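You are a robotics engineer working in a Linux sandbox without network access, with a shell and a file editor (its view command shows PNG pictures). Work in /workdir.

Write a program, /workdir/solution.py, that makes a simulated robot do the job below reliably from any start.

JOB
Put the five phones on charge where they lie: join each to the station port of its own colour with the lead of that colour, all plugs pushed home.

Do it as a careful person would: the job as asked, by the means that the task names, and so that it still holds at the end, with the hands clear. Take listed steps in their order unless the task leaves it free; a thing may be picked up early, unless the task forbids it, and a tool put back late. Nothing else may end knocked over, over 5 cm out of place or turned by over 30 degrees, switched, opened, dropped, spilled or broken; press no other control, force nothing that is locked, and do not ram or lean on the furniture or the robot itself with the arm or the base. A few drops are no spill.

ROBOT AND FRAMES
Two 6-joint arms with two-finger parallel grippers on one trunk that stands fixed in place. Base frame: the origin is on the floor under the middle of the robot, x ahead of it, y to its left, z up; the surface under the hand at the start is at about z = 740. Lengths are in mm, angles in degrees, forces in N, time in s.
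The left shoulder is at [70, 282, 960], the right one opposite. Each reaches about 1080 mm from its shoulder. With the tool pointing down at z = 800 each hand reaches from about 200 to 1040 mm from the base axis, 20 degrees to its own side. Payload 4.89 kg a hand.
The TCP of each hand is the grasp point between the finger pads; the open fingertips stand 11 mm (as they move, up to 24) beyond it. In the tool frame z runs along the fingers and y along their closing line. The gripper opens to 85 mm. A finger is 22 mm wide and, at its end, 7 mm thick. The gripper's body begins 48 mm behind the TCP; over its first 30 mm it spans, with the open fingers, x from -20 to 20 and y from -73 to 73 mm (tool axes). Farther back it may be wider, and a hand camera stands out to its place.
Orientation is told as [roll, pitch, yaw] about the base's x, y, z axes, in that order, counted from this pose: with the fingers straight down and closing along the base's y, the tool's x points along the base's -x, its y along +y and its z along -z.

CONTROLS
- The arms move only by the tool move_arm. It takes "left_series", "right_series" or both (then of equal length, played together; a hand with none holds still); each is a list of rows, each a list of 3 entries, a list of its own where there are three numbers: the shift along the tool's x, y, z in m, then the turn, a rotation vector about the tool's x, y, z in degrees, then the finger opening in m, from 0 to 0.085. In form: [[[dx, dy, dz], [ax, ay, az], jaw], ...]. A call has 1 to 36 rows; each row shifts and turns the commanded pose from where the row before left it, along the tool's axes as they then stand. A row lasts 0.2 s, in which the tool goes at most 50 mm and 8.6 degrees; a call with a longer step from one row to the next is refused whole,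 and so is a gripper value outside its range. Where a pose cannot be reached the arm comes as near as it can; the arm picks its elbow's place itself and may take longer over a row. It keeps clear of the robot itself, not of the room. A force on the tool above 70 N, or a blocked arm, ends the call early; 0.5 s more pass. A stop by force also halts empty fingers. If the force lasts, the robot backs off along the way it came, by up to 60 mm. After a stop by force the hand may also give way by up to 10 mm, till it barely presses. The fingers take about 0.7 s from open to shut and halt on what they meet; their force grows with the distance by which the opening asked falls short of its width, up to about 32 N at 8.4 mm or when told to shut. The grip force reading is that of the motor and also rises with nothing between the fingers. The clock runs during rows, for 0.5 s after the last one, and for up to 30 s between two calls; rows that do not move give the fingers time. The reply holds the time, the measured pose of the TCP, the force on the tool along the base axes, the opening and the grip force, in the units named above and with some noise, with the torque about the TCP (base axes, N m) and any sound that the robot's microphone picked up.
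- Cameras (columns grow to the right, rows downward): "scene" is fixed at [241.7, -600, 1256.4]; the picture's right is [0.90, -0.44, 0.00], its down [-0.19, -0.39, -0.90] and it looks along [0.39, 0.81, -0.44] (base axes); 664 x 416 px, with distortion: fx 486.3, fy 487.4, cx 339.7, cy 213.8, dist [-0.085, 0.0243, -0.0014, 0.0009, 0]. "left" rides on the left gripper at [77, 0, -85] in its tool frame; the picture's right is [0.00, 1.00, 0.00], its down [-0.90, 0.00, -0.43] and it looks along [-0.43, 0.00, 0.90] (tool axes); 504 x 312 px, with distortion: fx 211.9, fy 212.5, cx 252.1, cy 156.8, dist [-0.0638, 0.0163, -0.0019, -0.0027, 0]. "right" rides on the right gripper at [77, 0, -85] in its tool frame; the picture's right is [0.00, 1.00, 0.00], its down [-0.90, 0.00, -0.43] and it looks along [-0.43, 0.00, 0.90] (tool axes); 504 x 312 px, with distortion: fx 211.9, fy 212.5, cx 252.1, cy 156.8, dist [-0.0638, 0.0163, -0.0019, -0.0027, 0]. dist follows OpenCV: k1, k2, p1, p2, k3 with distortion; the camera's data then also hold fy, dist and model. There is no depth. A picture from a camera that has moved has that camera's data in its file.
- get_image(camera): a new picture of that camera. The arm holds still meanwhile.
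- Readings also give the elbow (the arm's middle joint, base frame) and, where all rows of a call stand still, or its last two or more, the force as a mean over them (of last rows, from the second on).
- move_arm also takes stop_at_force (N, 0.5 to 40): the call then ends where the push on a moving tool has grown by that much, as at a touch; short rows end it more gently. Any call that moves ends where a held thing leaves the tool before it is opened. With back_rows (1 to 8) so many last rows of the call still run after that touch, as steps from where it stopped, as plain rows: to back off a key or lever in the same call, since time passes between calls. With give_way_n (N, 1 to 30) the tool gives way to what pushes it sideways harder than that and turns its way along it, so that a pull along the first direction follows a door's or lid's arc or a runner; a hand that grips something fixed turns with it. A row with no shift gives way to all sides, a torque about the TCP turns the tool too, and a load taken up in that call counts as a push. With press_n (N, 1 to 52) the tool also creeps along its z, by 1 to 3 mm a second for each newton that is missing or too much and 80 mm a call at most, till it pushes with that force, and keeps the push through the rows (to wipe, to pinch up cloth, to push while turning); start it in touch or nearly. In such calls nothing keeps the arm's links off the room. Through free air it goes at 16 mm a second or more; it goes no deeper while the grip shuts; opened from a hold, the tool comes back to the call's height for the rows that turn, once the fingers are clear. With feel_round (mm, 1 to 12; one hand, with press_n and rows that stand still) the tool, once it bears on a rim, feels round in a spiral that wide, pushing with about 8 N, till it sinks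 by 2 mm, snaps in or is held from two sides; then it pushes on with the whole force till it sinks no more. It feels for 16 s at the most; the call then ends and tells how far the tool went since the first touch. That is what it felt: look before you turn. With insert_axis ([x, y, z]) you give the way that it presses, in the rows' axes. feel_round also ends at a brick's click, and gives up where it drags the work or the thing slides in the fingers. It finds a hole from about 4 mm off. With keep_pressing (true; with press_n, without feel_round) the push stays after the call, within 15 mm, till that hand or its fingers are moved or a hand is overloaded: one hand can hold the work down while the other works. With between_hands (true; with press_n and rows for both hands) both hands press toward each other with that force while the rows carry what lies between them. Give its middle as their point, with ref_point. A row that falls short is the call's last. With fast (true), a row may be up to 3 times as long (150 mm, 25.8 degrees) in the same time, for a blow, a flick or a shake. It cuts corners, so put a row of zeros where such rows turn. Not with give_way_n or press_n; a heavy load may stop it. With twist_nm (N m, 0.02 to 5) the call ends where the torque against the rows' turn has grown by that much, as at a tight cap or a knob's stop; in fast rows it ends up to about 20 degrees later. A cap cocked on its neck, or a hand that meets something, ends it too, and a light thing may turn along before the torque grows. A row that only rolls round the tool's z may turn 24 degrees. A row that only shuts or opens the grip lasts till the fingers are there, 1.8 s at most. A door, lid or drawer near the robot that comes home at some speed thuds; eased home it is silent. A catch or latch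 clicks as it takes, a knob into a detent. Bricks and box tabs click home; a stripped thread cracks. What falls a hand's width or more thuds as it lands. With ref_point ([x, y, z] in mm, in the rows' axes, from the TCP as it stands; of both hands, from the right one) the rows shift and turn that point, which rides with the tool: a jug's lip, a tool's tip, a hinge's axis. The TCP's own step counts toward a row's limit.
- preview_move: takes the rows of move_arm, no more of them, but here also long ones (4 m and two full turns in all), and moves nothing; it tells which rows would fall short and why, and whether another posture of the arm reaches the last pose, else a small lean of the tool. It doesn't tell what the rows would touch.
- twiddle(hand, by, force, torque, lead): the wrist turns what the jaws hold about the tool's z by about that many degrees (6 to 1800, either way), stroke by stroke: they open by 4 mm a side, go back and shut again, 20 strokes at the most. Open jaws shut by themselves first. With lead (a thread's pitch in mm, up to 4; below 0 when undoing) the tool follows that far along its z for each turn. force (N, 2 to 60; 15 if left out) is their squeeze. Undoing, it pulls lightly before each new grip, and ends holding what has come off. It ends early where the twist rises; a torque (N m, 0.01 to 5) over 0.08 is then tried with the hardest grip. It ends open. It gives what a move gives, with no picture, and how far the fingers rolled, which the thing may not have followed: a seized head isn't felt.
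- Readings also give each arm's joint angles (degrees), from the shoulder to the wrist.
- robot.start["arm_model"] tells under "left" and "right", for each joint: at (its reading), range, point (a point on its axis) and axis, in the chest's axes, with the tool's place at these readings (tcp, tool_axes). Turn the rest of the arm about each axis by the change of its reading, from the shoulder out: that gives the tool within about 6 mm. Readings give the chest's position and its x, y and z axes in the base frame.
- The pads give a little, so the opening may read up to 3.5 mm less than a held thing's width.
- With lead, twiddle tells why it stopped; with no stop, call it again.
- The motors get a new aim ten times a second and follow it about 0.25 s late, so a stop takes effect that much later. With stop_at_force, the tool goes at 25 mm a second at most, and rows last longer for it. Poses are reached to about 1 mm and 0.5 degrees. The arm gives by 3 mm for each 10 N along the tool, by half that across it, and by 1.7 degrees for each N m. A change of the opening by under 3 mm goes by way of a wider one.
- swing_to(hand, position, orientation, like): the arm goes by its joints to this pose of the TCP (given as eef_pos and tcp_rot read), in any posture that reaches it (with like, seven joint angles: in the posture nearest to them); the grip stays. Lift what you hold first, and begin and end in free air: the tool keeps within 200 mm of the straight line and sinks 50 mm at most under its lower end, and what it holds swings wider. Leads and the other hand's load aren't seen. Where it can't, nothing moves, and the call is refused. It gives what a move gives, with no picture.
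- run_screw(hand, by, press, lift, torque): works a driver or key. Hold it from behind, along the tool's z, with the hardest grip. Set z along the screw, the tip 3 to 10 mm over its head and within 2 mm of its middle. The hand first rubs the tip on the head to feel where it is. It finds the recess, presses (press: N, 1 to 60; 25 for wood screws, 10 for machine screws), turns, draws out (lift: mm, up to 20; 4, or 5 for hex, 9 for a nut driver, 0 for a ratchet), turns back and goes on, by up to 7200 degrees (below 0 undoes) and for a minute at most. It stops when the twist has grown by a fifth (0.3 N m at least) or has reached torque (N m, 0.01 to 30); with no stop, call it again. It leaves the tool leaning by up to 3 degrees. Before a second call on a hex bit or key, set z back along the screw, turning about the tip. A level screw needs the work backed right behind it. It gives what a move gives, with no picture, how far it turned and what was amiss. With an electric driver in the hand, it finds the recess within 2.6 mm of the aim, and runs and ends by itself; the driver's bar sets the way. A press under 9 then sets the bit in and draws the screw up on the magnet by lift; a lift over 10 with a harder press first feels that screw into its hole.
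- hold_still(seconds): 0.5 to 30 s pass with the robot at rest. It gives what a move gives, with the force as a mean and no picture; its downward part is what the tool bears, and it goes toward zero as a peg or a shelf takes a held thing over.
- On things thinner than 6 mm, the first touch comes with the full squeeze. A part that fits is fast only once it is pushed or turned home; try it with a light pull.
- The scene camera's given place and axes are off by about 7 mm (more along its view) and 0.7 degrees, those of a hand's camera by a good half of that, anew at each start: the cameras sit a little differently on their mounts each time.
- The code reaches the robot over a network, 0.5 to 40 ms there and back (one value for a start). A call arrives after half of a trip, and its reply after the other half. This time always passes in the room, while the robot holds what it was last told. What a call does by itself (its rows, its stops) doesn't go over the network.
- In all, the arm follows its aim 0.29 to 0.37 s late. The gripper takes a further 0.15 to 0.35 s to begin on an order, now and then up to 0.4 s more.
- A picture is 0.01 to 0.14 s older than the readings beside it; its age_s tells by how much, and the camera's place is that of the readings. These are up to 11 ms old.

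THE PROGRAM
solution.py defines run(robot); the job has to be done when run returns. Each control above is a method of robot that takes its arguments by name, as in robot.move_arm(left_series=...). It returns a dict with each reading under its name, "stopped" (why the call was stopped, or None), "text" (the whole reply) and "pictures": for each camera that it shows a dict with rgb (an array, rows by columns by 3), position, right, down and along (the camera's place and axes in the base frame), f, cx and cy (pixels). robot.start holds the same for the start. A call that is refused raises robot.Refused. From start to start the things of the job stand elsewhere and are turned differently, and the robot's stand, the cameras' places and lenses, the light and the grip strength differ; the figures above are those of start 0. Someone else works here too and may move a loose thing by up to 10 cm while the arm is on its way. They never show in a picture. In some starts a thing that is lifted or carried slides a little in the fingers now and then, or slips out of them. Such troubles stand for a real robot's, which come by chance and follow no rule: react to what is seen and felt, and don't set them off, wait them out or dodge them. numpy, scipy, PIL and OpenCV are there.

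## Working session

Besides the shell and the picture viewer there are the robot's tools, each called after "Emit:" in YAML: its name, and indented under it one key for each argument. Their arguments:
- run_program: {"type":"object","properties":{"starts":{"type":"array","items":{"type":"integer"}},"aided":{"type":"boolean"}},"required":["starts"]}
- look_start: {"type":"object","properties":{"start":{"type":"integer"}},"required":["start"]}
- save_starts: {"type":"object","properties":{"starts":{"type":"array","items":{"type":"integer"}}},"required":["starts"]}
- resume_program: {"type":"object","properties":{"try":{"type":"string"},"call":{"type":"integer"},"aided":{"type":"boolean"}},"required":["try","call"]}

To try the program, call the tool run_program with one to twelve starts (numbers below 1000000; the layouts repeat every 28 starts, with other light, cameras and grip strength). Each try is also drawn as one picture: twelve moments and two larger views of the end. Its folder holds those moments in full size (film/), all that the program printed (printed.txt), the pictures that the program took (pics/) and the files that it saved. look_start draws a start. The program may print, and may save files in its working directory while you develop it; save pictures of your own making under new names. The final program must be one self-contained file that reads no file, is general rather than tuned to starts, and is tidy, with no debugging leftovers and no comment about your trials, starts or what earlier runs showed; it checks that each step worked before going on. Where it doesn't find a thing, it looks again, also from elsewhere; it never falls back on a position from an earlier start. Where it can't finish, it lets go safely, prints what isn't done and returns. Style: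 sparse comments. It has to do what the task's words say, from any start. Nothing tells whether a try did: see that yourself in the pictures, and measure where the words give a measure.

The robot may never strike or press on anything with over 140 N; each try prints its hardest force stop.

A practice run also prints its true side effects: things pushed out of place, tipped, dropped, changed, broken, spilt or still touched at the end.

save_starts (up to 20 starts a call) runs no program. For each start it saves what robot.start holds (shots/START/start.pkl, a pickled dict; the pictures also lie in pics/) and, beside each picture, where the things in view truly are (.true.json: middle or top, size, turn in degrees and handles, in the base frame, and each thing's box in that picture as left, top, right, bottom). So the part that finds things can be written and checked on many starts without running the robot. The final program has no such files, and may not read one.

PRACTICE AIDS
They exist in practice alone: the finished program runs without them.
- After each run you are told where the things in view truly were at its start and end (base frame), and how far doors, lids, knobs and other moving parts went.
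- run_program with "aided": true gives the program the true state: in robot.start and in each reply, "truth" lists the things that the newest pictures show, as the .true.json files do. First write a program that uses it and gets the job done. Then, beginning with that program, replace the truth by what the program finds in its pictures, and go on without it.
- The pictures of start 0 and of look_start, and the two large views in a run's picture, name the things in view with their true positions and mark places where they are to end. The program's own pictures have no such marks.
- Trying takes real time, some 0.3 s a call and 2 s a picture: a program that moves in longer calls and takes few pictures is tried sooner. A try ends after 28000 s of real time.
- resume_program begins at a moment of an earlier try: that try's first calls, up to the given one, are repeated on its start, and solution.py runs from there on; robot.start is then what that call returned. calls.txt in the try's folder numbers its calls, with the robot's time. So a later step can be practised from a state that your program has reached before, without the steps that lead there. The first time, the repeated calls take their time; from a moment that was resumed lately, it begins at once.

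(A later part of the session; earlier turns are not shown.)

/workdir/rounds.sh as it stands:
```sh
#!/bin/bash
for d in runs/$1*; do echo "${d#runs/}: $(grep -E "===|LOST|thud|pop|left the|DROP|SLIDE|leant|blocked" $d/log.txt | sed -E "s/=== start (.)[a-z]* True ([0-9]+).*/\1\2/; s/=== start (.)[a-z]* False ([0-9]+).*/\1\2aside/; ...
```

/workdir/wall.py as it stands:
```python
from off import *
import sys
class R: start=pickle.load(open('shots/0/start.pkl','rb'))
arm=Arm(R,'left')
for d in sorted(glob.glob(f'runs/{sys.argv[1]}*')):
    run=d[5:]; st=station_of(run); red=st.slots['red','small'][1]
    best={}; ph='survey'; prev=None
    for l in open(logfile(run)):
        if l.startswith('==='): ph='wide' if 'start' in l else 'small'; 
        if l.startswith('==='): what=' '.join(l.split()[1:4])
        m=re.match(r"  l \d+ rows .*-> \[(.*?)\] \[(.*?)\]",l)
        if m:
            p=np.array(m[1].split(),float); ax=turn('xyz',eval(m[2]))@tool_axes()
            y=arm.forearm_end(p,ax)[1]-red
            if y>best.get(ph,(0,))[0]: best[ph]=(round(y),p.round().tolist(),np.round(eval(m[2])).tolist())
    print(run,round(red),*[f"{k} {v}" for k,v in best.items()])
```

Emit:
run_program:
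  starts: [40,41,42,43,44,45,46,47,48,49,50,51]

```text
start 40: the program ran to its end; ended at 570 s after 308 calls; force stops 0; side effects: none; picture: runs/020_start40/film.png
truly, at the start (base frame, mm): red charging lead middle [566.0, 377.0, 742.0]; small red plug middle [660.0, 369.0, 744.0], turned -111.0 degrees; wide red plug middle [639.0, 319.0, 744.0], turned -111.0 degrees; green charging lead middle [657.0, 203.0, 744.0]; small green plug middle [740.0, 249.0, 744.0], turned -79.0 degrees; wide green plug middle [750.0, 192.0, 745.0], turned -79.0 degrees; yellow charging lead middle [692.0, 153.0, 742.0]; small yellow plug middle [785.0, 142.0, 744.0], turned -113.0 degrees; wide yellow plug middle [763.0, 93.0, 744.0], turned -113.0 degrees; orange charging lead middle [631.0, 53.0, 742.0]; small orange plug middle [725.0, 47.0, 744.0], turned -110.0 degrees; wide orange plug middle [706.0, -3.0, 744.0], turned -110.0 degrees; blue charging lead middle [678.0, -36.0, 742.0]; small blue plug middle [777.0, -36.0, 744.0], turned -116.0 degrees; wide blue plug middle [752.0, -85.0, 744.0], turned -116.0 degrees; orange cased phone middle [887.0, -92.0, 809.0], turned -90.0 degrees
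truly, at the end (base frame, mm): red charging lead middle [726.0, 311.0, 770.0]; small red plug middle [798.0, 403.0, 808.0], turned -90.0 degrees; wide red plug middle [807.0, 218.0, 771.0], turned -91.0 degrees; green charging lead middle [717.0, 125.0, 767.0]; small green plug middle [798.0, 155.0, 808.0], turned -90.0 degrees; wide green plug middle [807.0, 93.0, 772.0], turned -90.0 degrees; yellow charging lead middle [727.0, 311.0, 769.0]; small yellow plug middle [798.0, 280.0, 809.0], turned -90.0 degrees; wide yellow plug middle [807.0, 342.0, 772.0], turned -90.0 degrees; orange charging lead middle [726.0, -63.0, 769.0]; wide orange plug middle [807.0, -30.0, 772.0], turned -90.0 degrees; blue charging lead middle [726.0, -67.0, 773.0]; small blue plug middle [798.0, 32.0, 809.0], turned -90.0 degrees; purple phone body middle [713.0, -379.0, 754.0], turned -92.0 degrees; press pad middle [713.0, -531.0, 752.0], turned -88.0 degrees; parts mat middle [775.0, -455.0, 745.0], turned -90.0 degrees
All five phones are on charge.

start 41: the program ran to its end; ended at 483 s after 266 calls; force stops 0; side effects: none; picture: runs/020_start41/film.png
truly, at the start (base frame, mm): red charging lead middle [669.0, 439.0, 742.0]; small red plug middle [748.0, 490.0, 744.0], turned -74.0 degrees; wide red plug middle [763.0, 438.0, 744.0], turned -74.0 degrees; green charging lead middle [628.0, 306.0, 742.0]; small green plug middle [715.0, 343.0, 744.0], turned -84.0 degrees; wide green plug middle [720.0, 289.0, 744.0], turned -84.0 degrees; yellow charging lead middle [661.0, 190.0, 742.0]; small yellow plug middle [753.0, 208.0, 744.0], turned -95.0 degrees; wide yellow plug middle [748.0, 154.0, 744.0], turned -95.0 degrees; orange charging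 lead middle [675.0, -1.0, 742.0]; small orange plug middle [742.0, 65.0, 744.0], turned -62.0 degrees; wide orange plug middle [767.0, 17.0, 744.0], turned -62.0 degrees; blue charging lead middle [692.0, -124.0, 742.0]; small blue plug middle [752.0, -53.0, 744.0], turned -57.0 degrees; wide blue plug middle [781.0, -98.0, 744.0], turned -57.0 degrees
truly, at the end (base frame, mm): red charging lead middle [726.0, 360.0, 773.0]; small red plug middle [798.0, 454.0, 809.0], turned -90.0 degrees; wide red plug middle [807.0, 268.0, 772.0], turned -90.0 degrees; green charging lead middle [717.0, 176.0, 767.0]; small green plug middle [798.0, 206.0, 808.0], turned -90.0 degrees; wide green plug middle [807.0, 144.0, 772.0], turned -90.0 degrees; yellow charging lead middle [727.0, 356.0, 768.0]; small yellow plug middle [798.0, 330.0, 809.0], turned -90.0 degrees; wide yellow plug middle [807.0, 392.0, 771.0], turned -90.0 degrees; orange charging lead middle [727.0, -13.0, 768.0]; small orange plug middle [798.0, -42.0, 809.0], turned -90.0 degrees; wide orange plug middle [807.0, 20.0, 772.0], turned -90.0 degrees; blue charging lead middle [726.0, -12.0, 772.0]; small blue plug middle [798.0, 82.0, 809.0], turned -90.0 degrees; wide blue plug middle [807.0, -104.0, 772.0], turned -90.0 degrees; purple phone body middle [713.0, -329.0, 754.0], turned -92.0 degrees
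All five phones are on charge.

start 42: the program ran to its end; ended at 458 s after 258 calls; force stops 0; side effects: none; picture: runs/020_start42/film.png
truly, at the start (base frame, mm): red charging lead middle [688.0, 403.0, 742.0]; small red plug middle [781.0, 385.0, 744.0], turned -117.0 degrees; wide red plug middle [755.0, 337.0, 744.0], turned -117.0 degrees; green charging lead middle [625.0, 217.0, 742.0]; small green plug middle [719.0, 211.0, 744.0], turned -110.0 degrees; wide green plug middle [700.0, 161.0, 744.0], turned -110.0 degrees; yellow charging lead middle [689.0, 184.0, 744.0]; small yellow plug middle [775.0, 215.0, 744.0], turned -87.0 degrees; wide yellow plug middle [777.0, 161.0, 744.0], turned -87.0 degrees; orange charging lead middle [630.0, 42.0, 742.0]; small orange plug middle [716.0, 80.0, 744.0], turned -83.0 degrees; wide orange plug middle [722.0, 26.0, 744.0], turned -83.0 degrees; blue charging lead middle [629.0, -161.0, 742.0]; small blue plug middle [706.0, -107.0, 744.0], turned -71.0 degrees; wide blue plug middle [723.0, -158.0, 744.0], turned -71.0 degrees; orange cased phone middle [887.0, -142.0, 809.0], turned -90.0 degrees
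truly, at the end (base frame, mm): red charging lead middle [726.0, 261.0, 773.0]; small red plug middle [799.0, 354.0, 809.0], turned -90.0 degrees; wide red plug middle [807.0, 168.0, 772.0], turned -90.0 degrees; green charging lead middle [717.0, 76.0, 768.0]; small green plug middle [798.0, 106.0, 809.0], turned -90.0 degrees; wide green plug middle [807.0, 44.0, 772.0], turned -90.0 degrees; yellow charging lead middle [729.0, 262.0, 769.0]; small yellow plug middle [798.0, 230.0, 808.0], turned -90.0 degrees; wide yellow plug middle [807.0, 292.0, 772.0], turned -90.0 degrees; orange charging lead middle [727.0, -109.0, 768.0]; wide orange plug middle [807.0, -80.0, 772.0], turned -90.0 degrees; blue charging lead middle [726.0, -111.0, 771.0]; small blue plug middle [798.0, -17.0, 809.0], turned -90.0 degrees; purple phone body middle [713.0, -429.0, 754.0], turned -92.0 degrees; press pad middle [713.0, -581.0, 752.0], turned -88.0 degrees; parts mat middle [775.0, -505.0, 745.0], turned -90.0 degrees
All five phones are on charge.

start 43: the program ran to its end; ended at 570 s after 311 calls; force stops 0; side effects: none; picture: runs/020_start43/film.png
truly, at the start (base frame, mm): red charging lead middle [575.0, 422.0, 742.0]; small red plug middle [669.0, 420.0, 744.0], turned -107.0 degrees; wide red plug middle [653.0, 369.0, 744.0], turned -107.0 degrees; green charging lead middle [523.0, 205.0, 743.0]; small green plug middle [617.0, 252.0, 744.0], turned -77.0 degrees; wide green plug middle [605.0, 185.0, 745.0], turned -78.0 degrees; yellow charging lead middle [518.0, 125.0, 744.0]; small yellow plug middle [605.0, 151.0, 744.0], turned -89.0 degrees; wide yellow plug middle [610.0, 100.0, 744.0], turned -90.0 degrees; orange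 charging lead middle [596.0, 35.0, 742.0]; small orange plug middle [689.0, 51.0, 744.0], turned -97.0 degrees; wide orange plug middle [682.0, -3.0, 744.0], turned -97.0 degrees; blue charging lead middle [560.0, -106.0, 742.0]; small blue plug middle [653.0, -88.0, 744.0], turned -95.0 degrees; wide blue plug middle [647.0, -142.0, 744.0], turned -95.0 degrees; orange cased phone middle [787.0, -92.0, 809.0], turned -90.0 degrees
truly, at the end (base frame, mm): red charging lead middle [626.0, 310.0, 772.0]; small red plug middle [699.0, 404.0, 809.0], turned -90.0 degrees; wide red plug middle [707.0, 218.0, 772.0], turned -90.0 degrees; green charging lead middle [617.0, 126.0, 768.0]; small green plug middle [698.0, 156.0, 809.0], turned -90.0 degrees; wide green plug middle [707.0, 94.0, 772.0], turned -90.0 degrees; yellow charging lead middle [627.0, 310.0, 769.0]; small yellow plug middle [698.0, 280.0, 809.0], turned -90.0 degrees; wide yellow plug middle [707.0, 342.0, 772.0], turned -90.0 degrees; orange charging lead middle [627.0, -61.0, 769.0]; small orange plug middle [698.0, -92.0, 809.0], turned -90.0 degrees; wide orange plug middle [707.0, -30.0, 772.0], turned -90.0 degrees; blue charging lead middle [626.0, -61.0, 772.0]; small blue plug middle [698.0, 32.0, 809.0], turned -90.0 degrees; wide blue plug middle [707.0, -154.0, 772.0], turned -90.0 degrees; purple phone body middle [613.0, -379.0, 754.0], turned -92.0 degrees
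All five phones are on charge.

start 44: the program ran to its end; ended at 524 s after 283 calls; force stops 0; side effects: none; picture: runs/020_start44/film.png
truly, at the start (base frame, mm): red charging lead middle [572.0, 367.0, 742.0]; small red plug middle [665.0, 378.0, 744.0], turned -99.0 degrees; wide red plug middle [656.0, 325.0, 744.0], turned -99.0 degrees; green charging lead middle [562.0, 237.0, 742.0]; small green plug middle [659.0, 254.0, 744.0], turned -90.0 degrees; wide green plug middle [645.0, 210.0, 744.0], turned -90.0 degrees; yellow charging lead middle [617.0, 153.0, 742.0]; small yellow plug middle [708.0, 134.0, 744.0], turned -120.0 degrees; wide yellow plug middle [683.0, 85.0, 744.0], turned -119.0 degrees; orange charging lead middle [593.0, 30.0, 742.0]; small orange plug middle [686.0, 20.0, 744.0], turned -112.0 degrees; wide orange plug middle [665.0, -29.0, 744.0], turned -112.0 degrees; blue charging lead middle [650.0, -145.0, 742.0]; small blue plug middle [720.0, -82.0, 744.0], turned -64.0 degrees; wide blue plug middle [743.0, -131.0, 744.0], turned -64.0 degrees; orange cased phone middle [837.0, -92.0, 809.0], turned -90.0 degrees
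truly, at the end (base frame, mm): red charging lead middle [676.0, 310.0, 772.0]; small red plug middle [749.0, 404.0, 809.0], turned -90.0 degrees; wide red plug middle [757.0, 218.0, 772.0], turned -90.0 degrees; green charging lead middle [667.0, 126.0, 768.0]; wide green plug middle [757.0, 94.0, 772.0], turned -90.0 degrees; yellow charging lead middle [677.0, 311.0, 769.0]; small yellow plug middle [748.0, 279.0, 809.0], turned -90.0 degrees; wide yellow plug middle [757.0, 342.0, 772.0], turned -90.0 degrees; orange charging lead middle [677.0, -60.0, 768.0]; small orange plug middle [748.0, -92.0, 808.0], turned -90.0 degrees; wide orange plug middle [757.0, -30.0, 772.0], turned -90.0 degrees; blue charging lead middle [676.0, -61.0, 772.0]; small blue plug middle [748.0, 32.0, 809.0], turned -90.0 degrees; wide blue plug middle [757.0, -154.0, 772.0], turned -90.0 degrees; purple phone body middle [663.0, -379.0, 754.0], turned -92.0 degrees; press pad middle [663.0, -531.0, 752.0], turned -88.0 degrees
All five phones are on charge.

start 45: the program ran to its end; ended at 547 s after 306 calls; force stops 0; side effects: none; picture: runs/020_start45/film.png
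truly, at the start (base frame, mm): red charging lead middle [720.0, 376.0, 742.0]; small red plug middle [806.0, 414.0, 744.0], turned -82.0 degrees; wide red plug middle [812.0, 361.0, 744.0], turned -82.0 degrees; green charging lead middle [750.0, 277.0, 742.0]; small green plug middle [834.0, 320.0, 744.0], turned -80.0 degrees; wide green plug middle [843.0, 267.0, 744.0], turned -80.0 degrees; yellow charging lead middle [714.0, 126.0, 742.0]; small yellow plug middle [784.0, 189.0, 744.0], turned -64.0 degrees; wide yellow plug middle [807.0, 140.0, 744.0], turned -64.0 degrees; orange charging lead middle [638.0, 75.0, 743.0]; small orange plug middle [725.0, 114.0, 745.0], turned -82.0 degrees; wide orange plug middle [730.0, 60.0, 744.0], turned -82.0 degrees; blue charging lead middle [758.0, -25.0, 742.0]; small blue plug middle [850.0, -8.0, 744.0], turned -95.0 degrees; wide blue plug middle [844.0, -61.0, 744.0], turned -95.0 degrees; red cased phone middle [938.0, 404.0, 809.0], turned -90.0 degrees
truly, at the end (base frame, mm): red charging lead middle [776.0, 310.0, 772.0]; small red plug middle [848.0, 404.0, 808.0], turned -90.0 degrees; wide red plug middle [857.0, 218.0, 772.0], turned -90.0 degrees; green charging lead middle [767.0, 126.0, 768.0]; small green plug middle [848.0, 156.0, 809.0], turned -90.0 degrees; wide green plug middle [857.0, 94.0, 772.0], turned -90.0 degrees; yellow charging lead middle [777.0, 309.0, 768.0]; small yellow plug middle [848.0, 280.0, 809.0], turned -90.0 degrees; wide yellow plug middle [857.0, 342.0, 772.0], turned -90.0 degrees; orange charging lead middle [777.0, -62.0, 769.0]; small orange plug middle [848.0, -92.0, 809.0], turned -90.0 degrees; wide orange plug middle [857.0, -30.0, 772.0], turned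 -90.0 degrees; blue charging lead middle [776.0, -61.0, 773.0]; small blue plug middle [848.0, 32.0, 809.0], turned -90.0 degrees; wide blue plug middle [857.0, -154.0, 772.0], turned -90.0 degrees; purple phone body middle [763.0, -379.0, 754.0], turned -92.0 degrees
All five phones are on charge.

start 46: the program ran to its end; ended at 464 s after 254 calls; force stops 0; side effects: none; picture: runs/020_start46/film.png
truly, at the start (base frame, mm): red charging lead middle [735.0, 430.0, 742.0]; small red plug middle [824.0, 463.0, 744.0], turned -86.0 degrees; wide red plug middle [827.0, 410.0, 744.0], turned -86.0 degrees; green charging lead middle [676.0, 232.0, 742.0]; small green plug middle [767.0, 258.0, 744.0], turned -90.0 degrees; wide green plug middle [766.0, 204.0, 744.0], turned -90.0 degrees; yellow charging lead middle [688.0, 129.0, 742.0]; small yellow plug middle [782.0, 138.0, 744.0], turned -101.0 degrees; wide yellow plug middle [771.0, 85.0, 744.0], turned -101.0 degrees; orange charging lead middle [742.0, 45.0, 742.0]; small orange plug middle [837.0, 71.0, 744.0], turned -100.0 degrees; wide orange plug middle [827.0, 18.0, 744.0], turned -100.0 degrees; blue charging lead middle [658.0, -83.0, 742.0]; small blue plug middle [747.0, -55.0, 744.0], turned -89.0 degrees; wide blue plug middle [748.0, -109.0, 744.0], turned -89.0 degrees; red cased phone middle [938.0, 404.0, 809.0], turned -90.0 degrees
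truly, at the end (base frame, mm): red charging lead middle [776.0, 310.0, 773.0]; small red plug middle [849.0, 404.0, 809.0], turned -90.0 degrees; wide red plug middle [857.0, 218.0, 772.0], turned -90.0 degrees; green charging lead middle [767.0, 126.0, 768.0]; small green plug middle [848.0, 156.0, 809.0], turned -90.0 degrees; wide green plug middle [857.0, 94.0, 772.0], turned -90.0 degrees; yellow charging lead middle [777.0, 310.0, 769.0]; small yellow plug middle [848.0, 280.0, 809.0], turned -90.0 degrees; wide yellow plug middle [857.0, 342.0, 772.0], turned -90.0 degrees; orange charging lead middle [778.0, -74.0, 768.0]; small orange plug middle [848.0, -92.0, 809.0], turned -90.0 degrees; wide orange plug middle [857.0, -31.0, 772.0], turned -90.0 degrees; blue charging lead middle [775.0, -62.0, 774.0]; small blue plug middle [848.0, 32.0, 809.0], turned -90.0 degrees; wide blue plug middle [857.0, -154.0, 772.0], turned -90.0 degrees; purple phone body middle [763.0, -379.0, 754.0], turned -92.0 degrees
All five phones are on charge.

start 47: the program ran to its end; ended at 518 s after 279 calls; force stops 0; side effects: none; picture: runs/020_start47/film.png
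truly, at the start (base frame, mm): red charging lead middle [583.0, 297.0, 742.0]; small red plug middle [674.0, 321.0, 744.0], turned -91.0 degrees; wide red plug middle [672.0, 267.0, 744.0], turned -91.0 degrees; green charging lead middle [692.0, 164.0, 742.0]; small green plug middle [774.0, 212.0, 744.0], turned -76.0 degrees; wide green plug middle [786.0, 159.0, 744.0], turned -76.0 degrees; yellow charging lead middle [622.0, 32.0, 743.0]; small yellow plug middle [699.0, 86.0, 744.0], turned -71.0 degrees; wide yellow plug middle [715.0, 35.0, 745.0], turned -72.0 degrees; orange charging lead middle [702.0, 28.0, 742.0]; small orange plug middle [794.0, 6.0, 744.0], turned -120.0 degrees; wide orange plug middle [767.0, -40.0, 744.0], turned -120.0 degrees; blue charging lead middle [705.0, -138.0, 742.0]; small blue plug middle [799.0, -142.0, 744.0], turned -109.0 degrees; wide blue plug middle [781.0, -193.0, 744.0], turned -109.0 degrees; orange cased phone middle [887.0, -142.0, 809.0], turned -90.0 degrees
truly, at the end (base frame, mm): red charging lead middle [726.0, 260.0, 773.0]; small red plug middle [799.0, 354.0, 809.0], turned -90.0 degrees; wide red plug middle [807.0, 168.0, 772.0], turned -90.0 degrees; green charging lead middle [717.0, 75.0, 768.0]; small green plug middle [798.0, 106.0, 809.0], turned -90.0 degrees; wide green plug middle [807.0, 44.0, 772.0], turned -90.0 degrees; yellow charging lead middle [727.0, 260.0, 769.0]; small yellow plug middle [798.0, 230.0, 809.0], turned -90.0 degrees; wide yellow plug middle [807.0, 292.0, 772.0], turned -90.0 degrees; orange charging lead middle [726.0, -110.0, 768.0]; small orange plug middle [798.0, -142.0, 808.0], turned -90.0 degrees; wide orange plug middle [807.0, -80.0, 772.0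], turned -90.0 degrees; blue charging lead middle [726.0, -112.0, 771.0]; small blue plug middle [798.0, -19.0, 808.0], turned -89.0 degrees; wide blue plug middle [807.0, -204.0, 772.0], turned -90.0 degrees; purple phone body middle [713.0, -429.0, 754.0], turned -92.0 degrees
All five phones are on charge.

start 48: the program ran to its end; ended at 507 s after 270 calls; force stops 0; side effects: none; picture: runs/020_start48/film.png
truly, at the start (base frame, mm): red charging lead middle [620.0, 326.0, 742.0]; small red plug middle [714.0, 329.0, 744.0], turned -104.0 degrees; wide red plug middle [700.0, 277.0, 744.0], turned -104.0 degrees; green charging lead middle [631.0, 149.0, 742.0]; small green plug middle [713.0, 196.0, 744.0], turned -77.0 degrees; wide green plug middle [724.0, 143.0, 744.0], turned -77.0 degrees; yellow charging lead middle [669.0, 50.0, 742.0]; small yellow plug middle [760.0, 75.0, 744.0], turned -91.0 degrees; wide yellow plug middle [758.0, 21.0, 744.0], turned -91.0 degrees; orange charging lead middle [699.0, -58.0, 742.0]; small orange plug middle [785.0, -21.0, 744.0], turned -83.0 degrees; wide orange plug middle [791.0, -75.0, 744.0], turned -83.0 degrees; blue charging lead middle [671.0, -186.0, 742.0]; small blue plug middle [763.0, -170.0, 744.0], turned -96.0 degrees; wide blue plug middle [757.0, -223.0, 744.0], turned -96.0 degrees; red cased phone middle [888.0, 354.0, 809.0], turned -90.0 degrees
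truly, at the end (base frame, mm): red charging lead middle [726.0, 260.0, 771.0]; small red plug middle [798.0, 354.0, 808.0], turned -89.0 degrees; wide red plug middle [807.0, 168.0, 772.0], turned -90.0 degrees; green charging lead middle [717.0, 75.0, 768.0]; small green plug middle [798.0, 106.0, 809.0], turned -90.0 degrees; wide green plug middle [807.0, 44.0, 771.0], turned -90.0 degrees; yellow charging lead middle [727.0, 257.0, 768.0]; small yellow plug middle [798.0, 230.0, 809.0], turned -90.0 degrees; wide yellow plug middle [807.0, 292.0, 772.0], turned -90.0 degrees; orange charging lead middle [727.0, -111.0, 769.0]; small orange plug middle [798.0, -142.0, 809.0], turned -90.0 degrees; wide orange plug middle [807.0, -80.0, 772.0], turned -90.0 degrees; blue charging lead middle [726.0, -111.0, 773.0]; small blue plug middle [798.0, -17.0, 809.0], turned -90.0 degrees; wide blue plug middle [807.0, -204.0, 772.0], turned -90.0 degrees; purple phone body middle [713.0, -429.0, 754.0], turned -92.0 degrees
All five phones are on charge.

start 49: the program ran to its end; ended at 475 s after 261 calls; force stops 0; side effects: none; picture: runs/020_start49/film.png
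truly, at the start (base frame, mm): red charging lead middle [744.0, 385.0, 742.0]; small red plug middle [837.0, 403.0, 744.0], turned -96.0 degrees; wide red plug middle [831.0, 349.0, 744.0], turned -96.0 degrees; green charging lead middle [730.0, 176.0, 742.0]; small green plug middle [797.0, 242.0, 744.0], turned -62.0 degrees; wide green plug middle [822.0, 194.0, 744.0], turned -62.0 degrees; yellow charging lead middle [685.0, 120.0, 743.0]; small yellow plug middle [771.0, 135.0, 745.0], turned -99.0 degrees; wide yellow plug middle [777.0, 89.0, 744.0], turned -95.0 degrees; orange charging lead middle [682.0, -49.0, 742.0]; small orange plug middle [748.0, 19.0, 744.0], turned -61.0 degrees; wide orange plug middle [774.0, -29.0, 744.0], turned -61.0 degrees; blue charging lead middle [685.0, -157.0, 742.0]; small blue plug middle [772.0, -121.0, 744.0], turned -84.0 degrees; wide blue plug middle [777.0, -175.0, 744.0], turned -84.0 degrees; red cased phone middle [938.0, 354.0, 809.0], turned -90.0 degrees
truly, at the end (base frame, mm): red charging lead middle [776.0, 260.0, 772.0]; small red plug middle [849.0, 354.0, 809.0], turned -90.0 degrees; wide red plug middle [857.0, 168.0, 772.0], turned -90.0 degrees; green charging lead middle [767.0, 76.0, 768.0]; small green plug middle [848.0, 105.0, 809.0], turned -90.0 degrees; wide green plug middle [857.0, 44.0, 772.0], turned -90.0 degrees; yellow charging lead middle [777.0, 261.0, 769.0]; small yellow plug middle [848.0, 230.0, 809.0], turned -90.0 degrees; wide yellow plug middle [857.0, 292.0, 772.0], turned -90.0 degrees; orange charging lead middle [777.0, -111.0, 769.0]; small orange plug middle [848.0, -142.0, 809.0], turned -90.0 degrees; wide orange plug middle [857.0, -80.0, 772.0], turned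 -90.0 degrees; blue charging lead middle [776.0, -112.0, 771.0]; small blue plug middle [848.0, -18.0, 808.0], turned -90.0 degrees; wide blue plug middle [857.0, -204.0, 772.0], turned -90.0 degrees; purple phone body middle [763.0, -429.0, 754.0], turned -92.0 degrees
All five phones are on charge.

start 50: the program ran to its end; ended at 490 s after 272 calls; force stops 0; side effects: none; picture: runs/020_start50/film.png
truly, at the start (base frame, mm): red charging lead middle [712.0, 454.0, 742.0]; small red plug middle [799.0, 419.0, 744.0], turned -128.0 degrees; wide red plug middle [765.0, 377.0, 744.0], turned -128.0 degrees; green charging lead middle [669.0, 314.0, 742.0]; small green plug middle [763.0, 307.0, 744.0], turned -110.0 degrees; wide green plug middle [744.0, 257.0, 744.0], turned -110.0 degrees; yellow charging lead middle [654.0, 203.0, 742.0]; small yellow plug middle [747.0, 211.0, 744.0], turned -102.0 degrees; wide yellow plug middle [736.0, 158.0, 744.0], turned -102.0 degrees; orange charging lead middle [661.0, 64.0, 742.0]; small orange plug middle [754.0, 49.0, 744.0], turned -116.0 degrees; wide orange plug middle [730.0, 0.0, 744.0], turned -116.0 degrees; blue charging lead middle [558.0, -35.0, 742.0]; small blue plug middle [649.0, -11.0, 744.0], turned -91.0 degrees; wide blue plug middle [647.0, -65.0, 744.0], turned -91.0 degrees; red cased phone middle [888.0, 454.0, 809.0], turned -90.0 degrees
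truly, at the end (base frame, mm): red charging lead middle [726.0, 360.0, 773.0]; small red plug middle [799.0, 454.0, 809.0], turned -90.0 degrees; wide red plug middle [807.0, 268.0, 772.0], turned -90.0 degrees; green charging lead middle [717.0, 176.0, 768.0]; small green plug middle [798.0, 206.0, 809.0], turned -90.0 degrees; wide green plug middle [807.0, 144.0, 772.0], turned -90.0 degrees; yellow charging lead middle [727.0, 358.0, 768.0]; small yellow plug middle [798.0, 330.0, 809.0], turned -90.0 degrees; wide yellow plug middle [807.0, 392.0, 772.0], turned -90.0 degrees; orange charging lead middle [727.0, -11.0, 769.0]; small orange plug middle [798.0, -42.0, 809.0], turned -90.0 degrees; wide orange plug middle [807.0, 20.0, 772.0], turned -90.0 degrees; blue charging lead middle [726.0, -12.0, 773.0]; small blue plug middle [798.0, 81.0, 809.0], turned -90.0 degrees; wide blue plug middle [807.0, -104.0, 772.0], turned -90.0 degrees; purple phone body middle [713.0, -329.0, 754.0], turned -92.0 degrees
All five phones are on charge.

start 51: the program ran to its end; ended at 539 s after 291 calls; force stops 0; side effects: none; picture: runs/020_start51/film.png
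truly, at the start (base frame, mm): red charging lead middle [657.0, 455.0, 742.0]; small red plug middle [751.0, 458.0, 744.0], turned -105.0 degrees; wide red plug middle [736.0, 406.0, 744.0], turned -105.0 degrees; green charging lead middle [611.0, 275.0, 742.0]; small green plug middle [701.0, 304.0, 744.0], turned -88.0 degrees; wide green plug middle [702.0, 250.0, 744.0], turned -88.0 degrees; yellow charging lead middle [664.0, 138.0, 742.0]; small yellow plug middle [738.0, 196.0, 744.0], turned -69.0 degrees; wide yellow plug middle [757.0, 145.0, 744.0], turned -69.0 degrees; orange charging lead middle [605.0, 102.0, 744.0]; small orange plug middle [697.0, 108.0, 747.0], turned -105.0 degrees; wide orange plug middle [687.0, 50.0, 744.0], turned -106.0 degrees; blue charging lead middle [680.0, -74.0, 742.0]; small blue plug middle [771.0, -96.0, 744.0], turned -120.0 degrees; wide blue plug middle [743.0, -142.0, 744.0], turned -120.0 degrees; red cased phone middle [887.0, 454.0, 809.0], turned -90.0 degrees
truly, at the end (base frame, mm): red charging lead middle [726.0, 361.0, 773.0]; small red plug middle [798.0, 454.0, 809.0], turned -90.0 degrees; wide red plug middle [807.0, 268.0, 772.0], turned -90.0 degrees; green charging lead middle [717.0, 175.0, 768.0]; small green plug middle [798.0, 206.0, 809.0], turned -90.0 degrees; wide green plug middle [807.0, 144.0, 772.0], turned -90.0 degrees; yellow charging lead middle [726.0, 361.0, 769.0]; small yellow plug middle [798.0, 330.0, 809.0], turned -90.0 degrees; wide yellow plug middle [807.0, 392.0, 772.0], turned -90.0 degrees; orange charging lead middle [727.0, -12.0, 768.0]; small orange plug middle [798.0, -42.0, 809.0], turned -90.0 degrees; wide orange plug middle [807.0, 20.0, 772.0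], turned -90.0 degrees; blue charging lead middle [726.0, -11.0, 771.0]; small blue plug middle [798.0, 82.0, 809.0], turned -90.0 degrees; wide blue plug middle [807.0, -104.0, 772.0], turned -90.0 degrees; purple phone body middle [713.0, -329.0, 754.0], turned -92.0 degrees
All five phones are on charge.
```

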